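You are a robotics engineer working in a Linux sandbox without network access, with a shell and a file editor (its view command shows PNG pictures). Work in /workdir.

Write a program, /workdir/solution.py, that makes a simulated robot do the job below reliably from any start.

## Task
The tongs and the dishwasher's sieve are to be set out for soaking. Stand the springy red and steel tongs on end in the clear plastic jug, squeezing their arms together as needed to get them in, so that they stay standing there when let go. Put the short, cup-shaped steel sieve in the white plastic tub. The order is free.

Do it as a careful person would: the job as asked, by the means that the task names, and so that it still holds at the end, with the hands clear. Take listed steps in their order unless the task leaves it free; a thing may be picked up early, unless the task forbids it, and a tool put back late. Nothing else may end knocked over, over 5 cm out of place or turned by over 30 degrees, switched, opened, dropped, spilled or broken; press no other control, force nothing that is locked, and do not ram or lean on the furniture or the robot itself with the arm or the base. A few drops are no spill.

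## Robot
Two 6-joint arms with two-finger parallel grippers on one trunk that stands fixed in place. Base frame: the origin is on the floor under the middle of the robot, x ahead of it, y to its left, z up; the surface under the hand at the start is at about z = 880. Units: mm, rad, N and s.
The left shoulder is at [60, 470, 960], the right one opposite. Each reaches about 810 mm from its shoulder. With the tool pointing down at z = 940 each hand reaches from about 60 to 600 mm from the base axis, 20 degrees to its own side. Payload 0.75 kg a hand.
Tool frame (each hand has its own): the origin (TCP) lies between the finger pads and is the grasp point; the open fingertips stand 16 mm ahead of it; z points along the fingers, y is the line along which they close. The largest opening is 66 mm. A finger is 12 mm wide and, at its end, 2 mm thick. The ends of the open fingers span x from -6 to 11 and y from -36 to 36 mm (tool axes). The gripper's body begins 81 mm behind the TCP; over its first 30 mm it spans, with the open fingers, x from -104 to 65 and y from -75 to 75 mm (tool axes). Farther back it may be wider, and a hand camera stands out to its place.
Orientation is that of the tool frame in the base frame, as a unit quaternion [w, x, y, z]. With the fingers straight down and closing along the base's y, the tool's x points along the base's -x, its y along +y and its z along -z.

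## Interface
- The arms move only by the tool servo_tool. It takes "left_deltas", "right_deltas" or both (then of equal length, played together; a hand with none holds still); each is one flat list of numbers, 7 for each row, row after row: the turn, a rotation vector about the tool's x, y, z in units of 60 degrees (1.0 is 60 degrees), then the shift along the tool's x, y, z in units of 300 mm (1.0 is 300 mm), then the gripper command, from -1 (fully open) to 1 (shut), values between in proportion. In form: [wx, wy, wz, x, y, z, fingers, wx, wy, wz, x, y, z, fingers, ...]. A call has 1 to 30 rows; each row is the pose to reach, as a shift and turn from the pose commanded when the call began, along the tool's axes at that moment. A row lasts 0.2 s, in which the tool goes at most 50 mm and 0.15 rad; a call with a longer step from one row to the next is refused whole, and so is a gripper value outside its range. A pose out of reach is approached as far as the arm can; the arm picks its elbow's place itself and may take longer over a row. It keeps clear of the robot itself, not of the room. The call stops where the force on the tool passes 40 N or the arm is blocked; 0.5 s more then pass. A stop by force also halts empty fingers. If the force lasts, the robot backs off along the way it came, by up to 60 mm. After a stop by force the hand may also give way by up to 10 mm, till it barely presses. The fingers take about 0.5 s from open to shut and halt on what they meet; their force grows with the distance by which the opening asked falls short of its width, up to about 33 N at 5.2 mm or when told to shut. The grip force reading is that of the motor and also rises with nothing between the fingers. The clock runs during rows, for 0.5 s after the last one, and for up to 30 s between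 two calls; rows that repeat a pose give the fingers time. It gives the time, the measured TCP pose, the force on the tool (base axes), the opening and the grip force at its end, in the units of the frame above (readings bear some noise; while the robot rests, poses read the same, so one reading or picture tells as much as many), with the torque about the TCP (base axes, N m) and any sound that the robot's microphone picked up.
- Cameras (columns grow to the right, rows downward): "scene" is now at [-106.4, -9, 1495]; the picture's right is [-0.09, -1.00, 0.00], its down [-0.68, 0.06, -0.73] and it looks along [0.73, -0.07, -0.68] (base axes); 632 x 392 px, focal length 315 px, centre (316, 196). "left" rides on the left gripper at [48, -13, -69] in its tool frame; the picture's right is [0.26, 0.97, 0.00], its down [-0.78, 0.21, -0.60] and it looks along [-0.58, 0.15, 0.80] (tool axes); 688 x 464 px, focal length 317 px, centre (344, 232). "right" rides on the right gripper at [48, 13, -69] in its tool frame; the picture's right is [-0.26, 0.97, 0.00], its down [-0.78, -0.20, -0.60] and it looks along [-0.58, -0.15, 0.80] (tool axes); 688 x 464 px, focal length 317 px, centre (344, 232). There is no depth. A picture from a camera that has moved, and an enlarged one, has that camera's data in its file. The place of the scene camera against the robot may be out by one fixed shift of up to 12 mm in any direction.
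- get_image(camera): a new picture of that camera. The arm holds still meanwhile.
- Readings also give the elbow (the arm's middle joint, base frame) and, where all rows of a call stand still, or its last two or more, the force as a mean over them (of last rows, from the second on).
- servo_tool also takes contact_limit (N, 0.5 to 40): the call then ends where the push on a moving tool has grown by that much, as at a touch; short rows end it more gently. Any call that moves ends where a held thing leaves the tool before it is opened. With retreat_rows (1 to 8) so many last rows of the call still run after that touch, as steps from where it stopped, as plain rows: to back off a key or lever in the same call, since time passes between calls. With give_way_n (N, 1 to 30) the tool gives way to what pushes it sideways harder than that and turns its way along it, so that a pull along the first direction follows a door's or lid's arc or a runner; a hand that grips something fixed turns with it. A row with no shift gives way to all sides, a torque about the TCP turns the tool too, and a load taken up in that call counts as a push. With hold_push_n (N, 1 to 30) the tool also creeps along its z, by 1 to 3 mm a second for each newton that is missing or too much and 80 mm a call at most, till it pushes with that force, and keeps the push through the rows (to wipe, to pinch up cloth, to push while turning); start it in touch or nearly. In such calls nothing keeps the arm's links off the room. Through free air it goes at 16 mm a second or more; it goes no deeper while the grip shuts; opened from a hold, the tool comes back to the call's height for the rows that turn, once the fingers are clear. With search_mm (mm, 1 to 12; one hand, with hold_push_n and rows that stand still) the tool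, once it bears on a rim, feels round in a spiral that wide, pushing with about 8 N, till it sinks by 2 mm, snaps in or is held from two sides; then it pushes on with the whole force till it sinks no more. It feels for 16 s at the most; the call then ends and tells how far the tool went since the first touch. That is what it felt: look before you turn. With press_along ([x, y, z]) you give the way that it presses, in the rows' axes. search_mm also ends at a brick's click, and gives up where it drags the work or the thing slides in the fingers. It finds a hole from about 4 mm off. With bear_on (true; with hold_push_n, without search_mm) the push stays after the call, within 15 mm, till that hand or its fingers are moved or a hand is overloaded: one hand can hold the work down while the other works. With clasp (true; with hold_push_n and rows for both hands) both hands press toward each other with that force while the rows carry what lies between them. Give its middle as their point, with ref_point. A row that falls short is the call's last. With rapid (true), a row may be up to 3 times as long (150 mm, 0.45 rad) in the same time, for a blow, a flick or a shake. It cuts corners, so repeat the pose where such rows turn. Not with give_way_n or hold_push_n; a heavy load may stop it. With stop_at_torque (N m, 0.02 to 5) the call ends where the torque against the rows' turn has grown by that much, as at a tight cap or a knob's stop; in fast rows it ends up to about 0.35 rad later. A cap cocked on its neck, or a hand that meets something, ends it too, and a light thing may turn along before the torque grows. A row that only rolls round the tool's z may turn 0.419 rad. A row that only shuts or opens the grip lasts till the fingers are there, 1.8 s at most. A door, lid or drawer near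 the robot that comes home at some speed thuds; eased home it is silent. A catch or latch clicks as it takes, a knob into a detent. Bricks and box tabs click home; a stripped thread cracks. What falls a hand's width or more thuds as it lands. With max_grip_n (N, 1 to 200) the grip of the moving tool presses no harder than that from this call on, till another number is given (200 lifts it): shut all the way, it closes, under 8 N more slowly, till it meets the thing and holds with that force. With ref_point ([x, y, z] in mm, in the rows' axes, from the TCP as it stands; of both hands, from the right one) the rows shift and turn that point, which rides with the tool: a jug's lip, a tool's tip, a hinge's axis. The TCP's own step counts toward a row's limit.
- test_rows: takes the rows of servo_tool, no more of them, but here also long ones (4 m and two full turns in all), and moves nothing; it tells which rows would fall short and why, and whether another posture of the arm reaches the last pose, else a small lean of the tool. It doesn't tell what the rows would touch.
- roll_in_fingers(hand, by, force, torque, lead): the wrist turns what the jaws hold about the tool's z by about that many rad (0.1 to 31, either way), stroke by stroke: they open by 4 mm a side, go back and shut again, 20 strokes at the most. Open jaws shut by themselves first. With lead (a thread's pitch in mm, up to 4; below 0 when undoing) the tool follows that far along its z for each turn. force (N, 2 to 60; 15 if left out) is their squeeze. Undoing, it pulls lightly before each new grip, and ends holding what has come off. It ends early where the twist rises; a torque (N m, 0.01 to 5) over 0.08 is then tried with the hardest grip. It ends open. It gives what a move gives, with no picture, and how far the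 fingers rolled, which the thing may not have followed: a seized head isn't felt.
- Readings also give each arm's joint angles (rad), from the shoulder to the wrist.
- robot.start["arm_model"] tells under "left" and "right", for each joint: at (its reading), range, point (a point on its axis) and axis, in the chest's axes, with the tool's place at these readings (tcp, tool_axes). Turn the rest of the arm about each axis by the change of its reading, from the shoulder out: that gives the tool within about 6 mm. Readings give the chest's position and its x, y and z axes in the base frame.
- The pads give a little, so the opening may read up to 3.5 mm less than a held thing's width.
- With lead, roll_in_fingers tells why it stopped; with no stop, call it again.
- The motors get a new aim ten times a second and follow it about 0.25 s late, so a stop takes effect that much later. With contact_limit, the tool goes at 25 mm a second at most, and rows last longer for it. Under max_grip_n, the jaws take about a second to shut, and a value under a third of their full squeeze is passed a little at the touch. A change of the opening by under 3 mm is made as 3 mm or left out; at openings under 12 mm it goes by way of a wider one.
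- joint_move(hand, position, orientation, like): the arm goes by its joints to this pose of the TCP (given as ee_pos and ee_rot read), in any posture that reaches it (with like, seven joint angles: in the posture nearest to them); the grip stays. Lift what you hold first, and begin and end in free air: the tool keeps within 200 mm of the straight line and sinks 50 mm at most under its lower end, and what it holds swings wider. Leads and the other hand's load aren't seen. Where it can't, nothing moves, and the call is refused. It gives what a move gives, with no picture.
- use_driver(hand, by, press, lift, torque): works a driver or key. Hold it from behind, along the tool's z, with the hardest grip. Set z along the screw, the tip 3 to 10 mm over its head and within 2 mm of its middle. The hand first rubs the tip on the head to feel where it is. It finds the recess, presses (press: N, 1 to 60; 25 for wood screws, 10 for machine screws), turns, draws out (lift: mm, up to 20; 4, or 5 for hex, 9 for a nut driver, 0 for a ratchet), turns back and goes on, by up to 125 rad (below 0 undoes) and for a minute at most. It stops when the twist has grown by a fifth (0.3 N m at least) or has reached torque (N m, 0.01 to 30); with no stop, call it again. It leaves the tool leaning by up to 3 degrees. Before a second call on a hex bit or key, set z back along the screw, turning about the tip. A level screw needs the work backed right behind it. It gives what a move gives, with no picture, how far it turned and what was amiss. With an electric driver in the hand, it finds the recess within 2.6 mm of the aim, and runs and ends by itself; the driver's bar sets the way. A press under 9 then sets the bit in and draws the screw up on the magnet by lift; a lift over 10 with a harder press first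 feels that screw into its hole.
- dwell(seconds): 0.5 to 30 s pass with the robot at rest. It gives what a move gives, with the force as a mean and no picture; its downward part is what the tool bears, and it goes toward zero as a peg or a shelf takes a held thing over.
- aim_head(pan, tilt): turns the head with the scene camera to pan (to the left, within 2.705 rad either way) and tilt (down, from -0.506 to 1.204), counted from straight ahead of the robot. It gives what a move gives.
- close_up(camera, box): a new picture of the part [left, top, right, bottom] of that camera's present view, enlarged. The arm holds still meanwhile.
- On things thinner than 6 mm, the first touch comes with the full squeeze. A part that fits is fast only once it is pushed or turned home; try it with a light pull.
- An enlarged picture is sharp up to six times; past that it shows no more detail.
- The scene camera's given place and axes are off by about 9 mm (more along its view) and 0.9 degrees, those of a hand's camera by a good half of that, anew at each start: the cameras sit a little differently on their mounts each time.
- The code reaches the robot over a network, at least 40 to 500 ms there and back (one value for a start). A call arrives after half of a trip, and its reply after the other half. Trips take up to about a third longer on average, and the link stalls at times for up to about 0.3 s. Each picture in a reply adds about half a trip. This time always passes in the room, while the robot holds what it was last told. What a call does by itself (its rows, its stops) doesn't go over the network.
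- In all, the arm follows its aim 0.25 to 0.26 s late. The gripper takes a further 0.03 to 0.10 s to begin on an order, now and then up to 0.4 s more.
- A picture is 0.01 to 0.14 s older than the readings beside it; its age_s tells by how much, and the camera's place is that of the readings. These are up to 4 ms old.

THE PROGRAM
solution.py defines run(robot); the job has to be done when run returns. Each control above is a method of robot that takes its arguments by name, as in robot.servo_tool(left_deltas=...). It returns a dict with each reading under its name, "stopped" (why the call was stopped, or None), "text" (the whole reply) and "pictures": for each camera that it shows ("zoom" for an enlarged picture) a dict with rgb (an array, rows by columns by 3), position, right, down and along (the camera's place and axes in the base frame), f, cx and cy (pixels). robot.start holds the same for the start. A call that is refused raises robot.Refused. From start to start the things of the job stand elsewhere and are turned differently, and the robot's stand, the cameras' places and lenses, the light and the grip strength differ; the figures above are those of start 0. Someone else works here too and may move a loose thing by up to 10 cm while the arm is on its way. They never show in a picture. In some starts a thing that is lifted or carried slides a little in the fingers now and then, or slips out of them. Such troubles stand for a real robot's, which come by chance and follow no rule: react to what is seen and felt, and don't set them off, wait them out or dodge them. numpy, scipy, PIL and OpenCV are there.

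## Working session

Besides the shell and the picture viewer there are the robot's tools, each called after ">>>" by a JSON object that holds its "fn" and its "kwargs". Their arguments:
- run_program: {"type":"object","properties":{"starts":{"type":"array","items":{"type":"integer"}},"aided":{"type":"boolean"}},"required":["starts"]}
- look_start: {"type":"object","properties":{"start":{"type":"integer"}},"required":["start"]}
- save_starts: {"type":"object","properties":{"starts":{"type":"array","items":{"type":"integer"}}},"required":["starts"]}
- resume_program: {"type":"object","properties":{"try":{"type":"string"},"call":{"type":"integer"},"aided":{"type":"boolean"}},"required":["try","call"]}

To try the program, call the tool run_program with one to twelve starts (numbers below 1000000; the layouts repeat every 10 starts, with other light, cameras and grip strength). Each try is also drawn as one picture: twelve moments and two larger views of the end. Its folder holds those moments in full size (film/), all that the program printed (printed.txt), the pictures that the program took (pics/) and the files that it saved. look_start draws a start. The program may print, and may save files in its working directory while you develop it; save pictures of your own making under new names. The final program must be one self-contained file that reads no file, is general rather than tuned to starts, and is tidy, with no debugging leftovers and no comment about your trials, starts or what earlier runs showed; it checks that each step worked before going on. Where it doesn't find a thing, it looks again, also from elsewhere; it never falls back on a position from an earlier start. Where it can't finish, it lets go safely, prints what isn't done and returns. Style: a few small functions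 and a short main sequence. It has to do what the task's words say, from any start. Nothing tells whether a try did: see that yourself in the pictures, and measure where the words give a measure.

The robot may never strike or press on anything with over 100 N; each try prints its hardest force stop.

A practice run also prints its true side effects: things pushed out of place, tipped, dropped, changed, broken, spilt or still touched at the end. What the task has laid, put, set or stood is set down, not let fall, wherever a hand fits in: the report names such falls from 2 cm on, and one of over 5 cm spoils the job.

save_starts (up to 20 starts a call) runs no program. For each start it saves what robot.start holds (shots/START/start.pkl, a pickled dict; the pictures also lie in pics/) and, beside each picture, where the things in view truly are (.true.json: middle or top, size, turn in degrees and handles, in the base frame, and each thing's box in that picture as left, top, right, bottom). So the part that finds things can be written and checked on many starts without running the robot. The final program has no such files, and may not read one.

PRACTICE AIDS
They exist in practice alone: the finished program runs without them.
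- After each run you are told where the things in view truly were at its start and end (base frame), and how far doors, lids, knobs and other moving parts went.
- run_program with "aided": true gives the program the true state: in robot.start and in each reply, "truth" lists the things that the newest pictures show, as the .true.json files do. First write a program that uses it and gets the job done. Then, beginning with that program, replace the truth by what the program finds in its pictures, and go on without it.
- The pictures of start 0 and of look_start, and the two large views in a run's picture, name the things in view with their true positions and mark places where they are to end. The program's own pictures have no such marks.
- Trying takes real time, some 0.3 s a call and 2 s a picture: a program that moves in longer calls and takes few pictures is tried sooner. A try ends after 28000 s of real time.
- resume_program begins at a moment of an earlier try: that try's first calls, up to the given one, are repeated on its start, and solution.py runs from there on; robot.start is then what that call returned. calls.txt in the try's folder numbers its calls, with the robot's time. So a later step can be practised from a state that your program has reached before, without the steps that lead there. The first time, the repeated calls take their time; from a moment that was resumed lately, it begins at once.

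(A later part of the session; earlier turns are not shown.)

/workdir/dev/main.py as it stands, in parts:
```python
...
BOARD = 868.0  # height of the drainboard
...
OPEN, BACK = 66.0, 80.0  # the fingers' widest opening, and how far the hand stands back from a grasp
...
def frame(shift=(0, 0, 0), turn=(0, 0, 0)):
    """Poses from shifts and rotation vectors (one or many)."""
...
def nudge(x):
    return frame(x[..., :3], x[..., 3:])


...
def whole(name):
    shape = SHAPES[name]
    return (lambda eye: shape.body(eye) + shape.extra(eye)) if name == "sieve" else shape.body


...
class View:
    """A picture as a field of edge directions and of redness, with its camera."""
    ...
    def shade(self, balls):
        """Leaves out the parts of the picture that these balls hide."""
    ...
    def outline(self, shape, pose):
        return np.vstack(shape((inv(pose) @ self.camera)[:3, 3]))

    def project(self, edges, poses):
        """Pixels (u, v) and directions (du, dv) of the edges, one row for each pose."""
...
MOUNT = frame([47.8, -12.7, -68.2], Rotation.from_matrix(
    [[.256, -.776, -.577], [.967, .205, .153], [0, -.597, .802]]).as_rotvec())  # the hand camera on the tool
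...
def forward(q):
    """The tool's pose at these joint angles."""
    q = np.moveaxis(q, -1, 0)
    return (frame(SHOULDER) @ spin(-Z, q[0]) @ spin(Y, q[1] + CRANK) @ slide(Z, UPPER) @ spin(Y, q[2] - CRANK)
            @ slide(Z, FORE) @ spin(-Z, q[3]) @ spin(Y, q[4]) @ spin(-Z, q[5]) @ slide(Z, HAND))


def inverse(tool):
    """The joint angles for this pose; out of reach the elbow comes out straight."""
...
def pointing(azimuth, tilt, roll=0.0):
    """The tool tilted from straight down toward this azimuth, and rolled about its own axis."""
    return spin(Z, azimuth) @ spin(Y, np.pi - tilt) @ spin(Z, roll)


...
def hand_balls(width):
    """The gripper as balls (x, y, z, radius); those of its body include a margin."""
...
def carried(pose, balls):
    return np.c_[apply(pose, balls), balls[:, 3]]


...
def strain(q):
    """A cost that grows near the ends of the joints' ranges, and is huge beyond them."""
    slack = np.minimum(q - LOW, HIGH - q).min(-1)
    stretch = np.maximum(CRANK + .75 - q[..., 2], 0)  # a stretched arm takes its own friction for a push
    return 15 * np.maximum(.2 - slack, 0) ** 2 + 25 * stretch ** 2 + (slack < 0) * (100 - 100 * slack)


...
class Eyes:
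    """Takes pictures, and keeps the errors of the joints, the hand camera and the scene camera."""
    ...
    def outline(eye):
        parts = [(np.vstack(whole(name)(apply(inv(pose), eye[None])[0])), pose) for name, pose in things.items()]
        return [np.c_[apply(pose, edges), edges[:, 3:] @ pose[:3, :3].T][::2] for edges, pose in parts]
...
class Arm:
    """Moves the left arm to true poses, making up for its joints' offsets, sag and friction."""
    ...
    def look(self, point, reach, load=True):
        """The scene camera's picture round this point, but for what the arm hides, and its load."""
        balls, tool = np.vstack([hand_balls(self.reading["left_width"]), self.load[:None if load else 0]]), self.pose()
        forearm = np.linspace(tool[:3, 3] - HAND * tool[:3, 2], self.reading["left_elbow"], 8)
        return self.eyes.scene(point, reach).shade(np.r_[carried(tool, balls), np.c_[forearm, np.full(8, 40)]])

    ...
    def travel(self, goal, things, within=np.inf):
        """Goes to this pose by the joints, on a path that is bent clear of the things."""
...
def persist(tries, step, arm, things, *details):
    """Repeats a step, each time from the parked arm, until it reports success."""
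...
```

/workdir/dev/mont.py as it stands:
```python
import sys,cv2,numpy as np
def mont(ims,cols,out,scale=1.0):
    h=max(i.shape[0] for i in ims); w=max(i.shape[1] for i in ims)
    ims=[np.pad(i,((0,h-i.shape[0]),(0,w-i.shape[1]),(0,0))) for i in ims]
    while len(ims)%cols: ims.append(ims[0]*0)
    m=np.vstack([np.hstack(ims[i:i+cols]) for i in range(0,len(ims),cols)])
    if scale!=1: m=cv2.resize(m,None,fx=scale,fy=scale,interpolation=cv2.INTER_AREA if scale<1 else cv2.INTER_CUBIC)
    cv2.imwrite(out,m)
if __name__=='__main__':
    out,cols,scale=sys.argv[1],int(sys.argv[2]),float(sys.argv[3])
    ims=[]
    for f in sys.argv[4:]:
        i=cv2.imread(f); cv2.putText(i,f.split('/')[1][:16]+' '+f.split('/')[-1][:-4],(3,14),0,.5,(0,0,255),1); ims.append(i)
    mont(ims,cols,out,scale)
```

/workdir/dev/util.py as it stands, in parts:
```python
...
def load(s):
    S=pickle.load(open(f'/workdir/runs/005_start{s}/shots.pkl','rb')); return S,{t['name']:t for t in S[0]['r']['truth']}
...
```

>>> {"fn": "run_program", "kwargs": {"starts": [4,7,6,0], "aided": true}}

```text
start 4: the program ran to its end; ended at 420 s after 218 calls; force stops 0; side effects: none; picture: runs/023_start4/film.png
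truly, at the start (base frame, mm): serving tongs middle [336.0, 100.0, 877.0], turned -90.0 degrees; dosing jug middle [451.0, 48.0, 938.0], turned 174.0 degrees; tank sieve middle [477.0, 196.0, 912.0], turned -89.0 degrees; food tub middle [648.0, 115.0, 900.0], turned 114.0 degrees; tongs' arm middle [370.0, 100.0, 876.0], turned to -0.0 degrees (shut 0.0, open 15.0)
truly, at the end (base frame, mm): serving tongs middle [451.0, 71.0, 988.0], turned -33.0 degrees; dosing jug middle [452.0, 47.0, 938.0], turned 174.0 degrees; tank sieve middle [477.0, 196.0, 912.0], turned -89.0 degrees; food tub middle [648.0, 115.0, 900.0], turned 114.0 degrees; tongs' arm middle [434.0, 44.0, 989.0], turned to 0.8 degrees (shut 0.0, open 15.0); spray gun middle [745.0, 447.0, 1162.0], turned to 0.0 degrees (shut -35.0, open 35.0); spray gun trigger middle [745.0, 477.0, 1181.0], turned to -0.0 degrees (shut 0.0, open 7.0); swivel spout middle [746.0, 530.0, 1167.0], turned to 0.0 degrees (shut -50.0, open 4.0)
truly, parts that move: tongs' arm turns from 0 (shut) to 15 (open) degrees: -0 at the start, -0 to 15 on the way, 0.8 at the end; spray gun turns from -35 (shut) to 35 (open) degrees: 0 at the start, 0 to 0 on the way, 0 at the end; spray gun trigger turns from 0 (shut) to 7 (open) degrees: -0 at the start, -0 to -0 on the way, -0 at the end; cold tap head turns from 0 (shut) to 90 (open) degrees: 0 at the start, 0 to 0 on the way, 0 at the end; swivel spout turns from -50 (shut) to 4 (open) degrees: 0 at the start, 0 to 0 on the way, 0 at the end
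blind sieve
no sight of the sieve
the hand camera does not find the sieve where expected
the hand camera does not find the sieve where expected
the hand camera does not find the sieve where expected
the hand camera does not find the sieve where expected
the hand camera does not find the sieve where expected
the hand camera does not find the sieve where expected
the hand camera does not find the sieve where expected
the hand camera does not find the sieve where expected
Not done: the sieve into the tub

start 7: the program ran to its end; ended at 281 s after 132 calls; force stops 0; side effects: none; picture: runs/023_start7/film.png
truly, at the start (base frame, mm): serving tongs middle [404.0, 198.0, 877.0], turned -92.0 degrees; dosing jug middle [539.0, 58.0, 938.0], turned 170.0 degrees; tank sieve middle [511.0, 215.0, 912.0], turned 64.0 degrees; food tub middle [719.0, 186.0, 900.0], turned 178.0 degrees; tongs' arm middle [438.0, 198.0, 876.0], turned to -0.0 degrees (shut 0.0, open 15.0); fork drawer middle [396.0, -557.0, 737.0], slid to 0.0 (shut 0.0, open 368.0)
truly, at the end (base frame, mm): serving tongs middle [554.0, 84.0, 989.0], turned -56.0 degrees; dosing jug middle [539.0, 58.0, 938.0], turned 170.0 degrees; tank sieve middle [711.0, 186.0, 916.0], turned 116.0 degrees; food tub middle [719.0, 186.0, 900.0], turned 178.0 degrees; fork drawer middle [396.0, -557.0, 737.0], slid to 0.0 (shut 0.0, open 368.0)
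truly, parts that move: tongs' arm turns from 0 (shut) to 15 (open) degrees: -0 at the start, -0 to 15 on the way, 0.3 at the end; fork drawer slides from 0 (shut) to 368 (open) mm: 0 at the start, 0 to 0 on the way, 0 at the end; spray gun turns from -35 (shut) to 35 (open) degrees: 0 at the start, 0 to 0 on the way, 0 at the end; spout valve turns from 0 (shut) to 90 (open) degrees: 90 at the start, 90 to 90 on the way, 90 at the end; spray hose turns from -40 (shut) to 40 (open) degrees: 0 at the start, 0 to 0 on the way, 0 at the end; cold tap head turns from 0 (shut) to 90 (open) degrees: 0 at the start, 0 to 0 on the way, 0 at the end
blind tongs

start 6: the program ran to its end; ended at 59 s after 45 calls; force stops 0; side effects: none; picture: runs/023_start6/film.png
truly, at the start (base frame, mm): serving tongs middle [336.0, 50.0, 877.0], turned -90.0 degrees; dosing jug middle [560.0, -54.0, 938.0], turned -90.0 degrees; tank sieve middle [427.0, 21.0, 912.0], turned 53.0 degrees; food tub middle [667.0, 119.0, 900.0], turned -13.0 degrees; swivel spout middle [746.0, 480.0, 1167.0], turned to 0.0 degrees (shut -50.0, open 4.0); spray gun trigger middle [745.0, 427.0, 1181.0], turned to -0.0 degrees (shut 0.0, open 7.0)
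truly, at the end (base frame, mm): serving tongs middle [336.0, 50.0, 877.0], turned -90.0 degrees; dosing jug middle [560.0, -54.0, 938.0], turned -90.0 degrees; tank sieve middle [427.0, 21.0, 912.0], turned 53.0 degrees; food tub middle [667.0, 119.0, 900.0], turned -13.0 degrees; spray gun trigger middle [745.0, 427.0, 1181.0], turned to -0.0 degrees (shut 0.0, open 7.0); spray gun middle [745.0, 397.0, 1162.0], turned to 0.0 degrees (shut -35.0, open 35.0); swivel spout middle [746.0, 480.0, 1167.0], turned to 0.0 degrees (shut -50.0, open 4.0)
truly, parts that move: swivel spout turns from -50 (shut) to 4 (open) degrees: 0 at the start, 0 to 0 on the way, 0 at the end; spray gun trigger turns from 0 (shut) to 7 (open) degrees: -0 at the start, -0 to -0 on the way, -0 at the end; spray gun turns from -35 (shut) to 35 (open) degrees: 0 at the start, 0 to 0 on the way, 0 at the end; tongs' arm turns from 0 (shut) to 15 (open) degrees: -0 at the start, -0 to -0 on the way, -0 at the end
blind jug
no sight of the jug
no sight of the jug
no sight of the jug
Not done: the sieve into the tub
Not done: the tongs into the jug

start 0: the program ran to its end; ended at 63 s after 39 calls; force stops 0; side effects: none; picture: runs/023_start0/film.png
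truly, at the start (base frame, mm): serving tongs middle [336.0, 150.0, 877.0], turned -90.0 degrees; dosing jug middle [654.0, 56.0, 938.0], turned -144.0 degrees; tank sieve middle [441.0, 100.0, 912.0], turned 70.0 degrees; food tub middle [719.0, 227.0, 900.0], turned 177.0 degrees; tongs' arm middle [370.0, 150.0, 876.0], turned to -0.0 degrees (shut 0.0, open 15.0); fork drawer middle [396.0, -557.0, 737.0], slid to 0.0 (shut 0.0, open 368.0)
truly, at the end (base frame, mm): serving tongs middle [336.0, 150.0, 877.0], turned -90.0 degrees; dosing jug middle [654.0, 56.0, 938.0], turned -144.0 degrees; tank sieve middle [441.0, 100.0, 912.0], turned 70.0 degrees; food tub middle [719.0, 227.0, 900.0], turned 177.0 degrees; tongs' arm middle [370.0, 150.0, 876.0], turned to -0.0 degrees (shut 0.0, open 15.0); fork drawer middle [396.0, -557.0, 737.0], slid to 0.0 (shut 0.0, open 368.0); spray gun middle [745.0, 497.0, 1162.0], turned to 0.0 degrees (shut -35.0, open 35.0)
truly, parts that move: tongs' arm turns from 0 (shut) to 15 (open) degrees: -0 at the start, -0 to -0 on the way, -0 at the end; fork drawer slides from 0 (shut) to 368 (open) mm: 0 at the start, 0 to 0 on the way, 0 at the end; spray gun turns from -35 (shut) to 35 (open) degrees: 0 at the start, 0 to 0 on the way, 0 at the end
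blind tub
no sight of the tub
no sight of the tub
no sight of the tub
Not done: the sieve into the tub
Not done: the tongs into the jug
```

```bash
cd /workdir && for s in 4 6 0; do echo == $s; head -60 runs/023_start$s/log.txt | cut -c1-150 | grep -v truth | head -24; ls runs/023_start$s/pics | grep left.png | head -8 | tr '\n' ' '; done; python3 dev/mont.py dev/a.png 3 0.75 $(for s in 4 6 0; do ls runs/023_start$s/pics/*left.png | sed -n 2p; done) $(for s in 4 6 0; do ls runs/023_start$s/pics/*left.png | sed -n 3p; done)
```

```text
== 4
[5] travel calls 3-3 miss [ 1.3  0.7 -1.3] 0.4deg at [ 301.3  430.7 1148.7] w 66.0 gf 0.0 F [12.3, -2.2, 6.8]
[5] fit#1 confirm_sieve q=0.92 moved [-13.2  -4.2  12.3] at [451.4 196.  882.8]
[5] fit#2 confirm_sieve q=0.93 moved [-6.5 -2.2 18.7] at [450.5 195.5 883.3]
[5] fit#3 confirm_sieve q=0.69 moved [11.3 -1.5 -9.8] at [413.1 183.3 863.3]
[12] travel calls 8-8 miss [-0.7 -0.2  0.2] 0.3deg at [ 324.4  186.  1070.3] w 66.0 gf 0.1 F [0.2, -0.2, 6.1]
[17] travel calls 10-10 miss [ 1.9  0.6 -1. ] 0.5deg at [ 301.9  430.6 1149. ] w 66.0 gf 0.1 F [2.1, -2.2, -7.7]
[21] travel calls 11-11 miss [-1.7 -2.9  3.4] 0.6deg at [ 510.4  158.6 1073.5] w 66.0 gf 0.2 F [-15.4, 10.4, -6.8]
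[26] travel calls 13-13 miss [ 1.3  1.9 -0.7] 0.5deg at [ 301.3  431.9 1149.3] w 66.0 gf 0.1 F [11.7, -2.6, 6.7]
[26] fit#4 confirm_sieve q=0.93 moved [-14.   -4.3  13. ] at [450.9 196.  883.2]
[26] fit#5 confirm_sieve q=0.66 moved [ 12.6  -0.5 -11.3] at [414.7 184.5 861.4]
[26] fit#6 confirm_sieve q=0.53 moved [1.3 3.2 0.4] at [ 543.4 -110.9  871.5]
[32] travel calls 18-18 miss [-2.  -2.1 -0. ] 0.9deg at [ 323.1  184.1 1070.1] w 66.0 gf 0.1 F [0.2, 1.6, 5.2]
[37] travel calls 20-20 miss [ 1.1 -0.8 -0.1] 0.6deg at [ 301.1  429.2 1149.9] w 66.0 gf 0.0 F [3.3, -1.7, -7.5]
[37] fit#7 confirm_tub q=1.00 moved [-1.5 -0.2  1.4] at [623.7 117.  882.8]
[37] fit#8 confirm_tub q=0.67 moved [-3.9 -1.   2.4] at [608.7 118.9 886.2]
[37] fit#9 confirm_tub q=0.66 moved [-1.1 -0.1  1. ] at [379.9 320.2 857.6]
[37] fit#10 confirm_jug q=0.87 moved [-3.9 -0.   3.5] at [449.5  47.1 880.2]
[37] fit#11 confirm_jug q=0.54 moved [ 0.2 -1.8 -2.8] at [539.3 -99.  863.1]
[37] fit#12 confirm_jug q=0.52 moved [ 9.5 -3.3 -6.3] at [537.4 -98.9 860.6]
[37] fit#13 confirm_tongs q=0.90 moved [ 1.2 -0.2 -0.6] at [330.2 214.3 874.7]
[37] fit#14 confirm_tongs q=0.65 moved [-3.5  0.4 11.1] at [329.6 185.1 872.3]
[37] fit#15 confirm_tongs q=0.56 moved [  8.4  -3.3 -12. ] at [320.3  18.1 857.2]
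[37] adjust [ 0.1 -0.1 -0.2 -0.6  0.9 -1.7] [-0.2 -0.1 -1.2] [ 0.6  7.5 10.3] {'tongs': 117}
[53] travel calls 33-33 miss [ 0.9 -0.1  0.3] 0.2deg at [ 357.2  227.  1074.1] w 66.0 gf 0.1 F [0.7, 0.6, 5.8]
000_left.png 011_left.png 015_left.png 024_left.png 043_left.png 045_left.png 048_left.png 055_left.png == 6
[3] travel calls 3-3 miss [ 2.2 -0.2  0.8] 0.6deg at [ 302.2  429.8 1150.8] w 66.0 gf 0.1 F [-1.7, 2.5, -7.6]
[3] fit#1 confirm_sieve q=0.88 moved [-2.3  0.1  3.2] at [422.9   6.3 879.5]
[3] fit#2 confirm_sieve q=0.91 moved [-13.    0.4  12.5] at [423.2   6.3 879.3]
[3] fit#3 confirm_sieve q=0.52 moved [ 10.4  -0.4 -10.7] at [727.3 -71.7 861.9]
[3] fit#4 confirm_tub q=1.00 moved [ 3.2  0.4 -1.6] at [665.9  99.1 878.2]
[3] fit#5 confirm_tub q=1.00 moved [ 2.3  0.3 -1.3] at [666.1  99.2 878.1]
[3] fit#6 confirm_tub q=0.50 moved [ 4.4 -0.3 -1.7] at [692.5  90.  859.7]
[3] fit#7 confirm_jug q=0.89 moved [ 0.5  0.2 -0.5] at [558.9 -52.4 876.2]
[3] fit#8 confirm_jug q=0.89 moved [ 3.5 -0.9 -2.1] at [559.2 -52.4 875.8]
[3] fit#9 confirm_jug q=0.31 moved [ 2.3 -0.8 -2.8] at [637.  -49.9 857.6]
[11] travel calls 16-16 miss [ 2.3  0.3 -2.6] 0.9deg at [ 327.4  186.5 1067.5] w 66.0 gf 0.2 F [1.3, 0.5, 6.9]
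[15] travel calls 18-18 miss [ 1.3 -3.2  0.8] 0.6deg at [ 301.3  426.8 1150.8] w 66.0 gf 0.0 F [2.1, -1.4, -8.3]
[19] travel calls 19-19 miss [0.4 0.5 0.5] 0.9deg at [ 512.5  162.  1070.6] w 66.0 gf 0.0 F [-16.3, 13.0, -7.9]
[23] travel calls 21-21 miss [ 1.7 -1.8  0.1] 0.5deg at [ 301.7  428.2 1150.1] w 66.0 gf 0.0 F [11.2, -3.2, 7.9]
[23] fit#10 confirm_sieve q=0.88 moved [ 0.8 -0.3 -0.7] at [424.    6.  878.6]
[23] fit#11 confirm_tub q=1.00 moved [ 0.   0.  -0.1] at [666.   99.1 878.1]
[23] fit#12 confirm_jug q=0.87 moved [-0.   0.2 -0.1] at [558.9 -52.5 876.2]
[23] fit#13 confirm_jug q=0.90 moved [ 3.  -0.2 -2.2] at [558.8 -52.5 876.1]
[23] fit#14 confirm_jug q=0.28 moved [-0.9  1.3  4.5] at [626.5 -47.6 864. ]
[29] travel calls 28-28 miss [ 0.8  0.4 -2.9] 1.0deg at [ 325.9  186.6 1067.2] w 66.0 gf 0.0 F [1.6, 0.8, 6.2]
[33] travel calls 30-30 miss [ 1.2 -2.6  0.9] 0.6deg at [ 301.2  427.4 1150.9] w 66.0 gf 0.1 F [2.1, -1.9, -6.9]
[37] travel calls 31-31 miss [ 1.4  1.5 -0.1] 0.8deg at [ 513.5  163.  1070. ] w 66.0 gf 0.1 F [-17.7, 12.7, -9.2]
[41] travel calls 33-33 miss [ 1.5 -2.5  0.5] 0.5deg at [ 301.5  427.5 1150.5] w 66.0 gf 0.2 F [10.8, -3.5, 7.5]
[41] fit#15 confirm_sieve q=0.89 moved [-0.1  0.1  0.2] at [423.9   6.2 878.8]
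000_left.png 018_left.png 022_left.png 033_left.png 037_left.png 047_left.png 051_left.png == 0
[5] travel calls 3-3 miss [0.9 1.3 0.1] 0.4deg at [ 300.9  431.3 1150.1] w 65.9 gf 0.1 F [10.0, -2.3, 5.4]
[5] fit#1 confirm_sieve q=0.92 moved [-2.8 -0.2  3.4] at [435.6  93.2 880.2]
[5] fit#2 confirm_sieve q=0.65 moved [ 18.6   3.3 -20.6] at [439.1  93.  818.1]
[5] fit#3 confirm_sieve q=0.67 moved [  7.6   0.9 -19.4] at [437.   92.9 827.1]
[5] fit#4 confirm_tub q=0.98 moved [ 2.2  0.  -1.1] at [712.9 219.9 881.5]
[5] fit#5 confirm_tub q=0.98 moved [-0.1  1.   1.6] at [712.5 219.7 881.7]
[5] fit#6 confirm_tub q=0.53 moved [-1.5  0.4  1.5] at [ 551.9 -111.9  866.9]
[12] travel calls 12-12 miss [-0.5 -1.3 -0.9] 0.6deg at [ 324.6  184.9 1069.2] w 65.9 gf 0.0 F [1.6, 1.0, 6.3]
[16] travel calls 14-14 miss [ 1.7  0.7 -0.2] 0.5deg at [ 301.7  430.7 1149.8] w 65.9 gf 0.1 F [1.1, -1.7, -8.6]
[21] travel calls 15-15 miss [-0.4 -3.2  1.4] 0.5deg at [ 511.7  158.3 1071.5] w 65.9 gf 0.0 F [-17.6, 12.6, -8.4]
[25] travel calls 17-17 miss [ 2.   0.7 -1.8] 0.5deg at [ 302.   430.7 1148.2] w 65.9 gf 0.1 F [12.2, -2.7, 8.0]
[25] fit#7 confirm_sieve q=0.92 moved [-0.8 -0.2  1. ] at [434.8  93.  881.2]
[25] fit#8 confirm_tub q=0.98 moved [ 2.3  0.1 -1.2] at [712.8 219.9 881.5]
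[25] fit#9 confirm_tub q=0.98 moved [-0.3 -0.5  1.1] at [712.5 219.9 881.7]
[25] fit#10 confirm_tub q=0.50 moved [-1.7  0.6  2.2] at [ 551.5 -111.7  867.6]
[32] travel calls 23-23 miss [-1.2 -1.3 -2.3] 0.5deg at [ 323.9  184.9 1067.8] w 65.9 gf 0.0 F [0.6, 0.7, 6.9]
[36] travel calls 25-25 miss [ 2.4 -0.3 -0.4] 0.5deg at [ 302.4  429.7 1149.6] w 65.9 gf 0.1 F [1.6, -2.1, -7.9]
[41] travel calls 26-26 miss [-0.4 -0.3  0.6] 0.2deg at [ 511.7  161.2 1070.7] w 65.9 gf 0.0 F [-16.3, 12.0, -8.7]
[45] travel calls 28-28 miss [ 1.9  1.1 -0.7] 0.5deg at [ 301.9  431.1 1149.3] w 65.9 gf 0.1 F [11.2, -3.0, 7.6]
[45] fit#11 confirm_sieve q=0.92 moved [ 0.9  0.1 -0.8] at [435.7  93.1 880.4]
[45] fit#12 confirm_tub q=0.98 moved [ 2.2  0.1 -1.1] at [712.9 219.9 881.4]
[45] fit#13 confirm_tub q=0.98 moved [2.2 2.2 0.4] at [713.3 220.  881.2]
[45] fit#14 confirm_tub q=0.50 moved [-3.4  0.8  2.5] at [ 550.4 -111.6  867.7]
[51] travel calls 34-34 miss [-1.5 -1.7  0.1] 0.7deg at [ 323.6  184.5 1070.2] w 65.9 gf 0.1 F [1.6, 0.1, 6.6]
000_left.png 015_left.png 019_left.png 029_left.png 033_left.png 043_left.png 047_left.png 
```

View /workdir/dev/a.png

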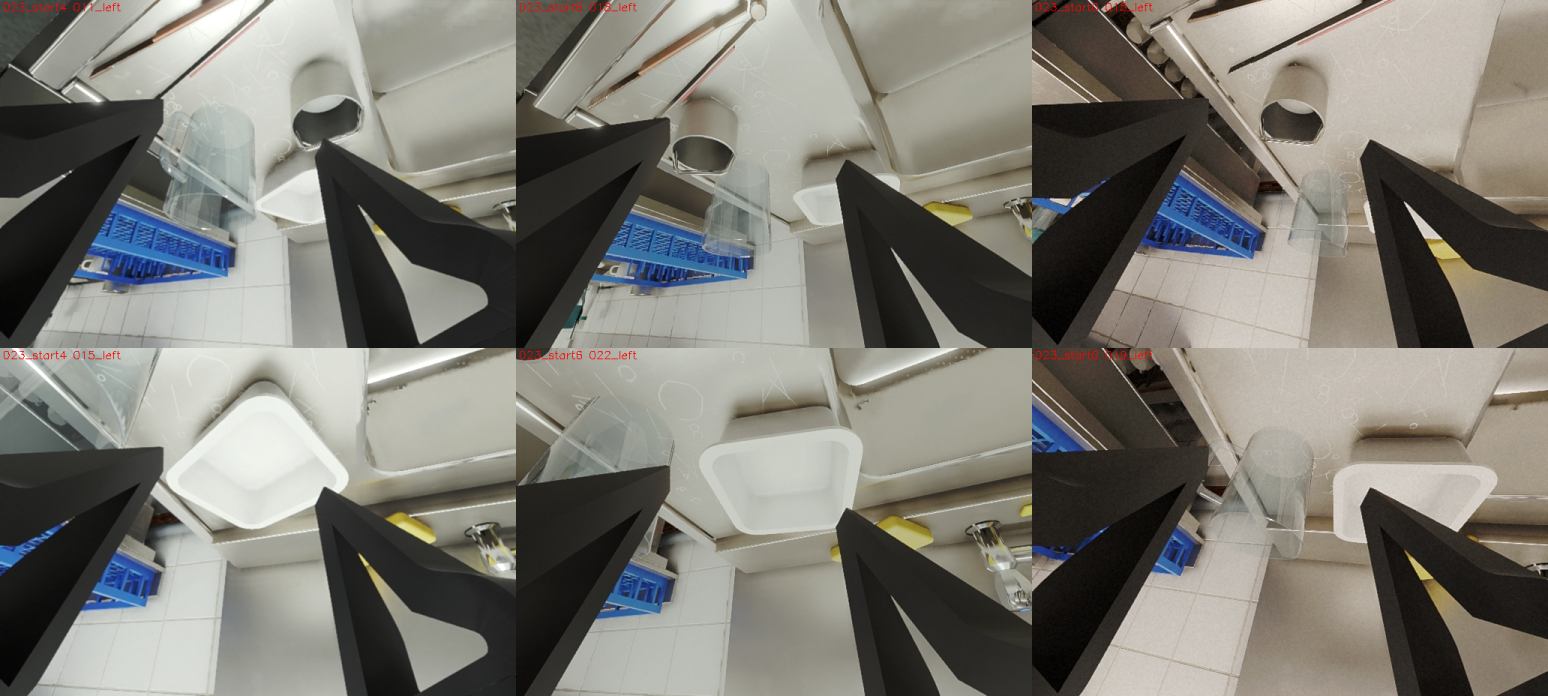

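```bash
cd /workdir && cat > dev/t_lk.py <<'E'
from main import *
np.set_printoptions(precision=2,suppress=True)
for p,az,t in (((330,300,1200),-.55,.25),((330,300,1220),-.55,.3),((450,390,1170),-1.05,.3),((470,400,1170),-1.1,.35),((320,170,1160),-.15,.3)):
    T=frame(p)@pointing(az,t); q=inverse(T); print(p,q,strain(q))
    C=T@MOUNT
    for px in ((0,0),(688,0),(0,140),(688,140),(344,0),(344,180)):
        r=C[:3,:3]@[(px[0]-344)/317,(px[1]-232)/317,1]; print('   ',px,(C[:3,3]+r*(BOARD+40-C[2,3])/r[2])[:2].round(),end='')
    print()
E
cd dev && python3 t_lk.py
```

```text
(330, 300, 1200) [ 0.56 -0.2   1.34 -0.    1.76  0.01] 0.0
    (0, 0) [255. -45.]    (688, 0) [431. 561.]    (0, 140) [ 369. -230.]    (688, 140) [592. 625.]    (344, 0) [348. 275.]    (344, 180) [553. 212.]
(330, 300, 1220) [ 0.56 -0.21  1.27 -0.    1.77  0.01] 0.0
    (0, 0) [267. -82.]    (688, 0) [452. 565.]    (0, 140) [ 393. -299.]    (688, 140) [628. 637.]    (344, 0) [366. 264.]    (344, 180) [595. 193.]
(450, 390, 1170) [ 0.08  0.07  1.14  0.25  1.75 -0.9 ] 0.0
    (0, 0) [239. 134.]    (688, 0) [646. 547.]    (0, 140) [244. -83.]    (688, 140) [809. 529.]    (344, 0) [456. 355.]    (344, 180) [600. 206.]
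(470, 400, 1170) [ 0.02  0.13  1.07  0.31  1.76 -0.99] 0.0
    (0, 0) [248. 137.]    (688, 0) [678. 535.]    (0, 140) [ 237. -101.]    (688, 140) [845. 510.]    (344, 0) [481. 352.]    (344, 180) [624. 187.]
(320, 170, 1160) [ 0.97  0.03  1.23 -0.22  1.67  0.77] 0.0
    (0, 0) [ 384. -144.]    (688, 0) [317. 413.]    (0, 140) [ 552. -271.]    (688, 140) [428. 526.]    (344, 0) [348. 154.]    (344, 180) [547. 173.]
```

```bash
cd /workdir && cp dev/main.py solution.py && cat >> solution.py <<'E'

def run(robot):
    import pickle
    arm, things = Arm(robot, Eyes(robot)), {}
    persist(3, survey, arm, things)
    out=[]
    for p,az,t in (((330,300,1220),-.55,.3),((470,330,1160),-.75,.4),((320,170,1170),-.35,.25),((430,200,1130),-.45,.45)):
        arm.travel(frame(p)@pointing(az,t),things)
        pic=robot.get_image(camera="left")["pictures"]["left"]
        out.append(dict(pic=pic,mount=arm.eyes.mount,errors=arm.eyes.errors,things=dict(things)))
    pickle.dump(out,open('look.pkl','wb'))
E
```

```text
(no output)
```

>>> {"fn": "run_program", "kwargs": {"starts": [0,1,2,3,4,5,6,7,8,9], "aided": true}}

```text
start 0: the program ran to its end; ended at 76 s after 38 calls; force stops 0; side effects: none; picture: runs/024_start0/film.png
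truly, at the start (base frame, mm): serving tongs middle [336.0, 150.0, 877.0], turned -90.0 degrees; dosing jug middle [654.0, 56.0, 938.0], turned -144.0 degrees; tank sieve middle [441.0, 100.0, 912.0], turned 70.0 degrees; food tub middle [719.0, 227.0, 900.0], turned 177.0 degrees; tongs' arm middle [370.0, 150.0, 876.0], turned to -0.0 degrees (shut 0.0, open 15.0); fork drawer middle [396.0, -557.0, 737.0], slid to 0.0 (shut 0.0, open 368.0)
truly, at the end (base frame, mm): serving tongs middle [336.0, 150.0, 877.0], turned -90.0 degrees; dosing jug middle [654.0, 56.0, 938.0], turned -144.0 degrees; tank sieve middle [441.0, 100.0, 912.0], turned 70.0 degrees; food tub middle [719.0, 227.0, 900.0], turned 177.0 degrees; tongs' arm middle [370.0, 150.0, 876.0], turned to -0.0 degrees (shut 0.0, open 15.0); spray gun middle [745.0, 497.0, 1162.0], turned to 0.0 degrees (shut -35.0, open 35.0); fork drawer middle [396.0, -557.0, 737.0], slid to 0.0 (shut 0.0, open 368.0)
truly, parts that move: tongs' arm turns from 0 (shut) to 15 (open) degrees: -0 at the start, -0 to -0 on the way, -0 at the end; fork drawer slides from 0 (shut) to 368 (open) mm: 0 at the start, 0 to 0 on the way, 0 at the end; spray gun turns from -35 (shut) to 35 (open) degrees: 0 at the start, 0 to 0 on the way, 0 at the end; swivel spout turns from -50 (shut) to 4 (open) degrees: 0 at the start, 0 to 0 on the way, 0 at the end; cold tap head turns from 0 (shut) to 90 (open) degrees: 0 at the start, 0 to 0 on the way, 0 at the end; hot tap head turns from 0 (shut) to 90 (open) degrees: 0 at the start, 0 to 0 on the way, 0 at the end; spray gun trigger turns from 0 (shut) to 7 (open) degrees: -0 at the start, -0 to -0 on the way, -0 at the end

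start 1: the program ran to its end; ended at 96 s after 38 calls; force stops 0; side effects: none; picture: runs/024_start1/film.png
truly, at the start (base frame, mm): serving tongs middle [377.0, 37.0, 877.0], turned -95.0 degrees; dosing jug middle [543.0, -50.0, 938.0], turned -176.0 degrees; tank sieve middle [500.0, 91.0, 912.0], turned -107.0 degrees; food tub middle [704.0, 128.0, 900.0], turned 8.0 degrees; tongs' arm middle [411.0, 35.0, 876.0], turned to -0.0 degrees (shut 0.0, open 15.0)
truly, at the end (base frame, mm): serving tongs middle [377.0, 37.0, 877.0], turned -95.0 degrees; dosing jug middle [543.0, -50.0, 938.0], turned -176.0 degrees; tank sieve middle [500.0, 91.0, 912.0], turned -107.0 degrees; food tub middle [704.0, 128.0, 900.0], turned 8.0 degrees; tongs' arm middle [411.0, 35.0, 876.0], turned to -0.0 degrees (shut 0.0, open 15.0); spray gun middle [745.0, 397.0, 1162.0], turned to 0.0 degrees (shut -35.0, open 35.0); spray gun trigger middle [745.0, 427.0, 1181.0], turned to -0.0 degrees (shut 0.0, open 7.0); swivel spout middle [746.0, 480.0, 1167.0], turned to 0.0 degrees (shut -50.0, open 4.0)
truly, parts that move: tongs' arm turns from 0 (shut) to 15 (open) degrees: -0 at the start, -0 to -0 on the way, -0 at the end; spray gun turns from -35 (shut) to 35 (open) degrees: 0 at the start, 0 to 0 on the way, 0 at the end; swivel spout turns from -50 (shut) to 4 (open) degrees: 0 at the start, 0 to 0 on the way, 0 at the end; spray gun trigger turns from 0 (shut) to 7 (open) degrees: -0 at the start, -0 to -0 on the way, -0 at the end

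start 2: the program ran to its end; ended at 86 s after 38 calls; force stops 0; side effects: none; picture: runs/024_start2/film.png
truly, at the start (base frame, mm): serving tongs middle [339.0, 171.0, 877.0], turned -91.0 degrees; dosing jug middle [503.0, 65.0, 938.0], turned 65.0 degrees; tank sieve middle [513.0, 223.0, 912.0], turned -2.0 degrees; food tub middle [713.0, 181.0, 900.0], turned -1.0 degrees; tongs' arm middle [373.0, 171.0, 876.0], turned to -0.0 degrees (shut 0.0, open 15.0); fork drawer middle [396.0, -557.0, 737.0], slid to 0.0 (shut 0.0, open 368.0)
truly, at the end (base frame, mm): serving tongs middle [339.0, 171.0, 877.0], turned -91.0 degrees; dosing jug middle [503.0, 65.0, 938.0], turned 65.0 degrees; tank sieve middle [513.0, 223.0, 912.0], turned -2.0 degrees; food tub middle [713.0, 181.0, 900.0], turned -1.0 degrees; tongs' arm middle [373.0, 171.0, 876.0], turned to -0.0 degrees (shut 0.0, open 15.0); spray gun middle [745.0, 497.0, 1162.0], turned to 0.0 degrees (shut -35.0, open 35.0); fork drawer middle [396.0, -557.0, 737.0], slid to 0.0 (shut 0.0, open 368.0)
truly, parts that move: tongs' arm turns from 0 (shut) to 15 (open) degrees: -0 at the start, -0 to -0 on the way, -0 at the end; fork drawer slides from 0 (shut) to 368 (open) mm: 0 at the start, 0 to 0 on the way, 0 at the end; spray gun turns from -35 (shut) to 35 (open) degrees: 0 at the start, 0 to 0 on the way, 0 at the end; swivel spout turns from -50 (shut) to 4 (open) degrees: 0 at the start, 0 to 0 on the way, 0 at the end; cold tap head turns from 0 (shut) to 90 (open) degrees: 0 at the start, 0 to 0 on the way, 0 at the end; spray gun trigger turns from 0 (shut) to 7 (open) degrees: -0 at the start, -0 to -0 on the way, -0 at the end

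start 3: the program ran to its end; ended at 71 s after 38 calls; force stops 0; side effects: none; picture: runs/024_start3/film.png
truly, at the start (base frame, mm): serving tongs middle [336.0, 50.0, 877.0], turned -90.0 degrees; dosing jug middle [592.0, -48.0, 938.0], turned 12.0 degrees; tank sieve middle [431.0, 55.0, 912.0], turned -88.0 degrees; food tub middle [705.0, 110.0, 900.0], turned -2.0 degrees; tongs' arm middle [370.0, 50.0, 876.0], turned to -0.0 degrees (shut 0.0, open 15.0)
truly, at the end (base frame, mm): serving tongs middle [336.0, 50.0, 877.0], turned -90.0 degrees; dosing jug middle [592.0, -48.0, 938.0], turned 12.0 degrees; tank sieve middle [431.0, 55.0, 912.0], turned -88.0 degrees; food tub middle [705.0, 110.0, 900.0], turned -2.0 degrees; tongs' arm middle [370.0, 50.0, 876.0], turned to -0.0 degrees (shut 0.0, open 15.0); spray gun middle [745.0, 397.0, 1162.0], turned to 0.0 degrees (shut -35.0, open 35.0); spray gun trigger middle [745.0, 427.0, 1181.0], turned to -0.0 degrees (shut 0.0, open 7.0); swivel spout middle [746.0, 480.0, 1167.0], turned to 0.0 degrees (shut -50.0, open 4.0)
truly, parts that move: tongs' arm turns from 0 (shut) to 15 (open) degrees: -0 at the start, -0 to -0 on the way, -0 at the end; spray gun turns from -35 (shut) to 35 (open) degrees: 0 at the start, 0 to 0 on the way, 0 at the end; swivel spout turns from -50 (shut) to 4 (open) degrees: 0 at the start, 0 to 0 on the way, 0 at the end; spray gun trigger turns from 0 (shut) to 7 (open) degrees: -0 at the start, -0 to -0 on the way, -0 at the end; cold tap head turns from 0 (shut) to 90 (open) degrees: 0 at the start, 0 to 0 on the way, 0 at the end; spout valve turns from 0 (shut) to 90 (open) degrees: 90 at the start, 90 to 90 on the way, 90 at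 the end

start 4: the program ran to its end; ended at 85 s after 38 calls; force stops 0; side effects: none; picture: runs/024_start4/film.png
truly, at the start (base frame, mm): serving tongs middle [336.0, 100.0, 877.0], turned -90.0 degrees; dosing jug middle [451.0, 48.0, 938.0], turned 174.0 degrees; tank sieve middle [477.0, 196.0, 912.0], turned -89.0 degrees; food tub middle [648.0, 115.0, 900.0], turned 114.0 degrees; tongs' arm middle [370.0, 100.0, 876.0], turned to -0.0 degrees (shut 0.0, open 15.0)
truly, at the end (base frame, mm): serving tongs middle [336.0, 100.0, 877.0], turned -90.0 degrees; dosing jug middle [451.0, 48.0, 938.0], turned 174.0 degrees; tank sieve middle [477.0, 196.0, 912.0], turned -89.0 degrees; food tub middle [648.0, 115.0, 900.0], turned 114.0 degrees; tongs' arm middle [370.0, 100.0, 876.0], turned to -0.0 degrees (shut 0.0, open 15.0); spray gun middle [745.0, 447.0, 1162.0], turned to 0.0 degrees (shut -35.0, open 35.0); spray gun trigger middle [745.0, 477.0, 1181.0], turned to -0.0 degrees (shut 0.0, open 7.0)
truly, parts that move: tongs' arm turns from 0 (shut) to 15 (open) degrees: -0 at the start, -0 to -0 on the way, -0 at the end; spray gun turns from -35 (shut) to 35 (open) degrees: 0 at the start, 0 to 0 on the way, 0 at the end; spray gun trigger turns from 0 (shut) to 7 (open) degrees: -0 at the start, -0 to -0 on the way, -0 at the end; swivel spout turns from -50 (shut) to 4 (open) degrees: 0 at the start, 0 to 0 on the way, 0 at the end; cold tap head turns from 0 (shut) to 90 (open) degrees: 0 at the start, 0 to 0 on the way, 0 at the end

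start 5: the program ran to its end; ended at 80 s after 38 calls; force stops 0; side effects: none; picture: runs/024_start5/film.png
truly, at the start (base frame, mm): serving tongs middle [336.0, 150.0, 877.0], turned -90.0 degrees; dosing jug middle [462.0, 79.0, 938.0], turned 94.0 degrees; tank sieve middle [512.0, 243.0, 912.0], turned -32.0 degrees; food tub middle [713.0, 138.0, 900.0], turned 78.0 degrees; tongs' arm middle [370.0, 150.0, 876.0], turned to -0.0 degrees (shut 0.0, open 15.0); fork drawer middle [396.0, -557.0, 737.0], slid to 0.0 (shut 0.0, open 368.0)
truly, at the end (base frame, mm): serving tongs middle [336.0, 150.0, 877.0], turned -90.0 degrees; dosing jug middle [462.0, 79.0, 938.0], turned 94.0 degrees; tank sieve middle [512.0, 243.0, 912.0], turned -32.0 degrees; food tub middle [713.0, 138.0, 900.0], turned 78.0 degrees; tongs' arm middle [370.0, 150.0, 876.0], turned to -0.0 degrees (shut 0.0, open 15.0); spray gun middle [745.0, 497.0, 1162.0], turned to 0.0 degrees (shut -35.0, open 35.0); fork drawer middle [396.0, -557.0, 737.0], slid to 0.0 (shut 0.0, open 368.0); spray gun trigger middle [745.0, 527.0, 1181.0], turned to -0.0 degrees (shut 0.0, open 7.0)
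truly, parts that move: tongs' arm turns from 0 (shut) to 15 (open) degrees: -0 at the start, -0 to -0 on the way, -0 at the end; fork drawer slides from 0 (shut) to 368 (open) mm: 0 at the start, 0 to 0 on the way, 0 at the end; spray gun turns from -35 (shut) to 35 (open) degrees: 0 at the start, 0 to 0 on the way, 0 at the end; swivel spout turns from -50 (shut) to 4 (open) degrees: 0 at the start, 0 to 0 on the way, 0 at the end; cold tap head turns from 0 (shut) to 90 (open) degrees: 0 at the start, 0 to 0 on the way, 0 at the end; spray gun trigger turns from 0 (shut) to 7 (open) degrees: -0 at the start, -0 to -0 on the way, -0 at the end

start 6: the program ran to its end; ended at 71 s after 38 calls; force stops 0; side effects: none; picture: runs/024_start6/film.png
truly, at the start (base frame, mm): serving tongs middle [336.0, 50.0, 877.0], turned -90.0 degrees; dosing jug middle [560.0, -54.0, 938.0], turned -90.0 degrees; tank sieve middle [427.0, 21.0, 912.0], turned 53.0 degrees; food tub middle [667.0, 119.0, 900.0], turned -13.0 degrees; swivel spout middle [746.0, 480.0, 1167.0], turned to 0.0 degrees (shut -50.0, open 4.0); spray gun trigger middle [745.0, 427.0, 1181.0], turned to -0.0 degrees (shut 0.0, open 7.0)
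truly, at the end (base frame, mm): serving tongs middle [336.0, 50.0, 877.0], turned -90.0 degrees; dosing jug middle [560.0, -54.0, 938.0], turned -90.0 degrees; tank sieve middle [427.0, 21.0, 912.0], turned 53.0 degrees; food tub middle [667.0, 119.0, 900.0], turned -13.0 degrees; tongs' arm middle [370.0, 50.0, 876.0], turned to -0.0 degrees (shut 0.0, open 15.0); spray gun middle [745.0, 397.0, 1162.0], turned to 0.0 degrees (shut -35.0, open 35.0); spray gun trigger middle [745.0, 427.0, 1181.0], turned to -0.0 degrees (shut 0.0, open 7.0); swivel spout middle [746.0, 480.0, 1167.0], turned to 0.0 degrees (shut -50.0, open 4.0)
truly, parts that move: swivel spout turns from -50 (shut) to 4 (open) degrees: 0 at the start, 0 to 0 on the way, 0 at the end; spray gun trigger turns from 0 (shut) to 7 (open) degrees: -0 at the start, -0 to -0 on the way, -0 at the end; spray gun turns from -35 (shut) to 35 (open) degrees: 0 at the start, 0 to 0 on the way, 0 at the end; tongs' arm turns from 0 (shut) to 15 (open) degrees: -0 at the start, -0 to -0 on the way, -0 at the end; cold tap head turns from 0 (shut) to 90 (open) degrees: 0 at the start, 0 to 0 on the way, 0 at the end; spout valve turns from 0 (shut) to 90 (open) degrees: 90 at the start, 90 to 90 on the way, 90 at the end; hot tap head turns from 0 (shut) to 90 (open) degrees: 0 at the start, 0 to 0 on the way, 0 at the end

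start 7: the program ran to its end; ended at 85 s after 38 calls; force stops 0; side effects: none; picture: runs/024_start7/film.png
truly, at the start (base frame, mm): serving tongs middle [404.0, 198.0, 877.0], turned -92.0 degrees; dosing jug middle [539.0, 58.0, 938.0], turned 170.0 degrees; tank sieve middle [511.0, 215.0, 912.0], turned 64.0 degrees; food tub middle [719.0, 186.0, 900.0], turned 178.0 degrees; tongs' arm middle [438.0, 198.0, 876.0], turned to -0.0 degrees (shut 0.0, open 15.0); fork drawer middle [396.0, -557.0, 737.0], slid to 0.0 (shut 0.0, open 368.0)
truly, at the end (base frame, mm): serving tongs middle [404.0, 198.0, 877.0], turned -92.0 degrees; dosing jug middle [534.0, 118.0, 938.0], turned 171.0 degrees; tank sieve middle [511.0, 215.0, 912.0], turned 64.0 degrees; food tub middle [719.0, 186.0, 900.0], turned 178.0 degrees; tongs' arm middle [438.0, 198.0, 876.0], turned to -0.0 degrees (shut 0.0, open 15.0); spray gun middle [745.0, 497.0, 1162.0], turned to 0.0 degrees (shut -35.0, open 35.0); fork drawer middle [396.0, -557.0, 737.0], slid to 0.0 (shut 0.0, open 368.0)
truly, parts that move: tongs' arm turns from 0 (shut) to 15 (open) degrees: -0 at the start, -0 to -0 on the way, -0 at the end; fork drawer slides from 0 (shut) to 368 (open) mm: 0 at the start, 0 to 0 on the way, 0 at the end; spray gun turns from -35 (shut) to 35 (open) degrees: 0 at the start, 0 to 0 on the way, 0 at the end; spout valve turns from 0 (shut) to 90 (open) degrees: 90 at the start, 90 to 90 on the way, 90 at the end

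start 8: the program ran to its end; ended at 84 s after 38 calls; force stops 0; side effects: none; picture: runs/024_start8/film.png
truly, at the start (base frame, mm): serving tongs middle [336.0, 50.0, 877.0], turned -90.0 degrees; dosing jug middle [650.0, -43.0, 938.0], turned 32.0 degrees; tank sieve middle [448.0, 42.0, 912.0], turned 177.0 degrees; food tub middle [719.0, 134.0, 900.0], turned 0.0 degrees; tongs' arm middle [370.0, 50.0, 876.0], turned to -0.0 degrees (shut 0.0, open 15.0)
truly, at the end (base frame, mm): serving tongs middle [336.0, 50.0, 877.0], turned -90.0 degrees; dosing jug middle [650.0, -43.0, 938.0], turned 32.0 degrees; tank sieve middle [448.0, 42.0, 912.0], turned 177.0 degrees; food tub middle [719.0, 134.0, 900.0], turned 0.0 degrees; tongs' arm middle [370.0, 50.0, 876.0], turned to -0.0 degrees (shut 0.0, open 15.0); spray gun middle [745.0, 397.0, 1162.0], turned to 0.0 degrees (shut -35.0, open 35.0); spray gun trigger middle [745.0, 427.0, 1181.0], turned to -0.0 degrees (shut 0.0, open 7.0); swivel spout middle [746.0, 480.0, 1167.0], turned to 0.0 degrees (shut -50.0, open 4.0)
truly, parts that move: tongs' arm turns from 0 (shut) to 15 (open) degrees: -0 at the start, -0 to -0 on the way, -0 at the end; spray gun turns from -35 (shut) to 35 (open) degrees: 0 at the start, 0 to 0 on the way, 0 at the end; swivel spout turns from -50 (shut) to 4 (open) degrees: 0 at the start, 0 to 0 on the way, 0 at the end; spray gun trigger turns from 0 (shut) to 7 (open) degrees: -0 at the start, -0 to -0 on the way, -0 at the end; cold tap head turns from 0 (shut) to 90 (open) degrees: 0 at the start, 0 to 0 on the way, 0 at the end; spout valve turns from 0 (shut) to 90 (open) degrees: 90 at the start, 90 to 90 on the way, 90 at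 the end

start 9: the program ran to its end; ended at 74 s after 38 calls; force stops 0; side effects: none; picture: runs/024_start9/film.png
truly, at the start (base frame, mm): serving tongs middle [336.0, 150.0, 877.0], turned -90.0 degrees; dosing jug middle [522.0, 51.0, 938.0], turned -100.0 degrees; tank sieve middle [419.0, 207.0, 912.0], turned 92.0 degrees; food tub middle [730.0, 173.0, 900.0], turned -87.0 degrees; tongs' arm middle [370.0, 150.0, 876.0], turned to -0.0 degrees (shut 0.0, open 15.0); fork drawer middle [396.0, -557.0, 737.0], slid to 0.0 (shut 0.0, open 368.0)
truly, at the end (base frame, mm): serving tongs middle [336.0, 150.0, 877.0], turned -90.0 degrees; dosing jug middle [522.0, 51.0, 938.0], turned -100.0 degrees; tank sieve middle [419.0, 207.0, 912.0], turned 92.0 degrees; food tub middle [730.0, 173.0, 900.0], turned -87.0 degrees; tongs' arm middle [370.0, 150.0, 876.0], turned to -0.0 degrees (shut 0.0, open 15.0); fork drawer middle [396.0, -557.0, 737.0], slid to 0.0 (shut 0.0, open 368.0)
truly, parts that move: tongs' arm turns from 0 (shut) to 15 (open) degrees: -0 at the start, -0 to -0 on the way, -0 at the end; fork drawer slides from 0 (shut) to 368 (open) mm: 0 at the start, 0 to 0 on the way, 0 at the end; spray gun turns from -35 (shut) to 35 (open) degrees: 0 at the start, 0 to 0 on the way, 0 at the end; swivel spout turns from -50 (shut) to 4 (open) degrees: 0 at the start, 0 to 0 on the way, 0 at the end; spout valve turns from 0 (shut) to 90 (open) degrees: 90 at the start, 90 to 90 on the way, 90 at the end; spray gun trigger turns from 0 (shut) to 7 (open) degrees: -0 at the start, -0 to -0 on the way, -0 at the end
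```

```bash
cd /workdir/dev && cat > t_lk2.py <<'E'
import pickle,sys
from main import *
D={s:pickle.load(open(f'../runs/024_start{s}/look.pkl','rb')) for s in range(10)}
def mk(d,cal):
    v=View(d['pic']); v.joints=inverse(v.given@inv(d['mount'])); e=d['errors']*cal
    v.camera=forward(v.joints+e[:6])@nudge(e[6:12])@MOUNT
    return v.shade(carried(forward(v.joints+e[:6]),hand_balls(OPEN)))
if __name__=='__main__':
    rows=[]
    for s in (0,1,5):
        r=[]
        for d in D[s]:
            v=mk(d,1); im=(d['pic']['rgb'][...,::-1]*(.6+.4*v.clear[...,None])).astype(np.uint8).copy()
            for n,p in d['things'].items():
                u,w=v.project(v.outline(whole(n),p),p)[:2]
                for a,b in zip(u[0],w[0]): cv2.circle(im,(int(a),int(b)),1,(0,255,0),-1)
            r.append(cv2.resize(im,None,fx=.6,fy=.6,interpolation=cv2.INTER_AREA))
        rows.append(np.hstack(r))
    cv2.imwrite('a.png',np.vstack(rows))
E
python3 t_lk2.py
```

```text
(no output)
```

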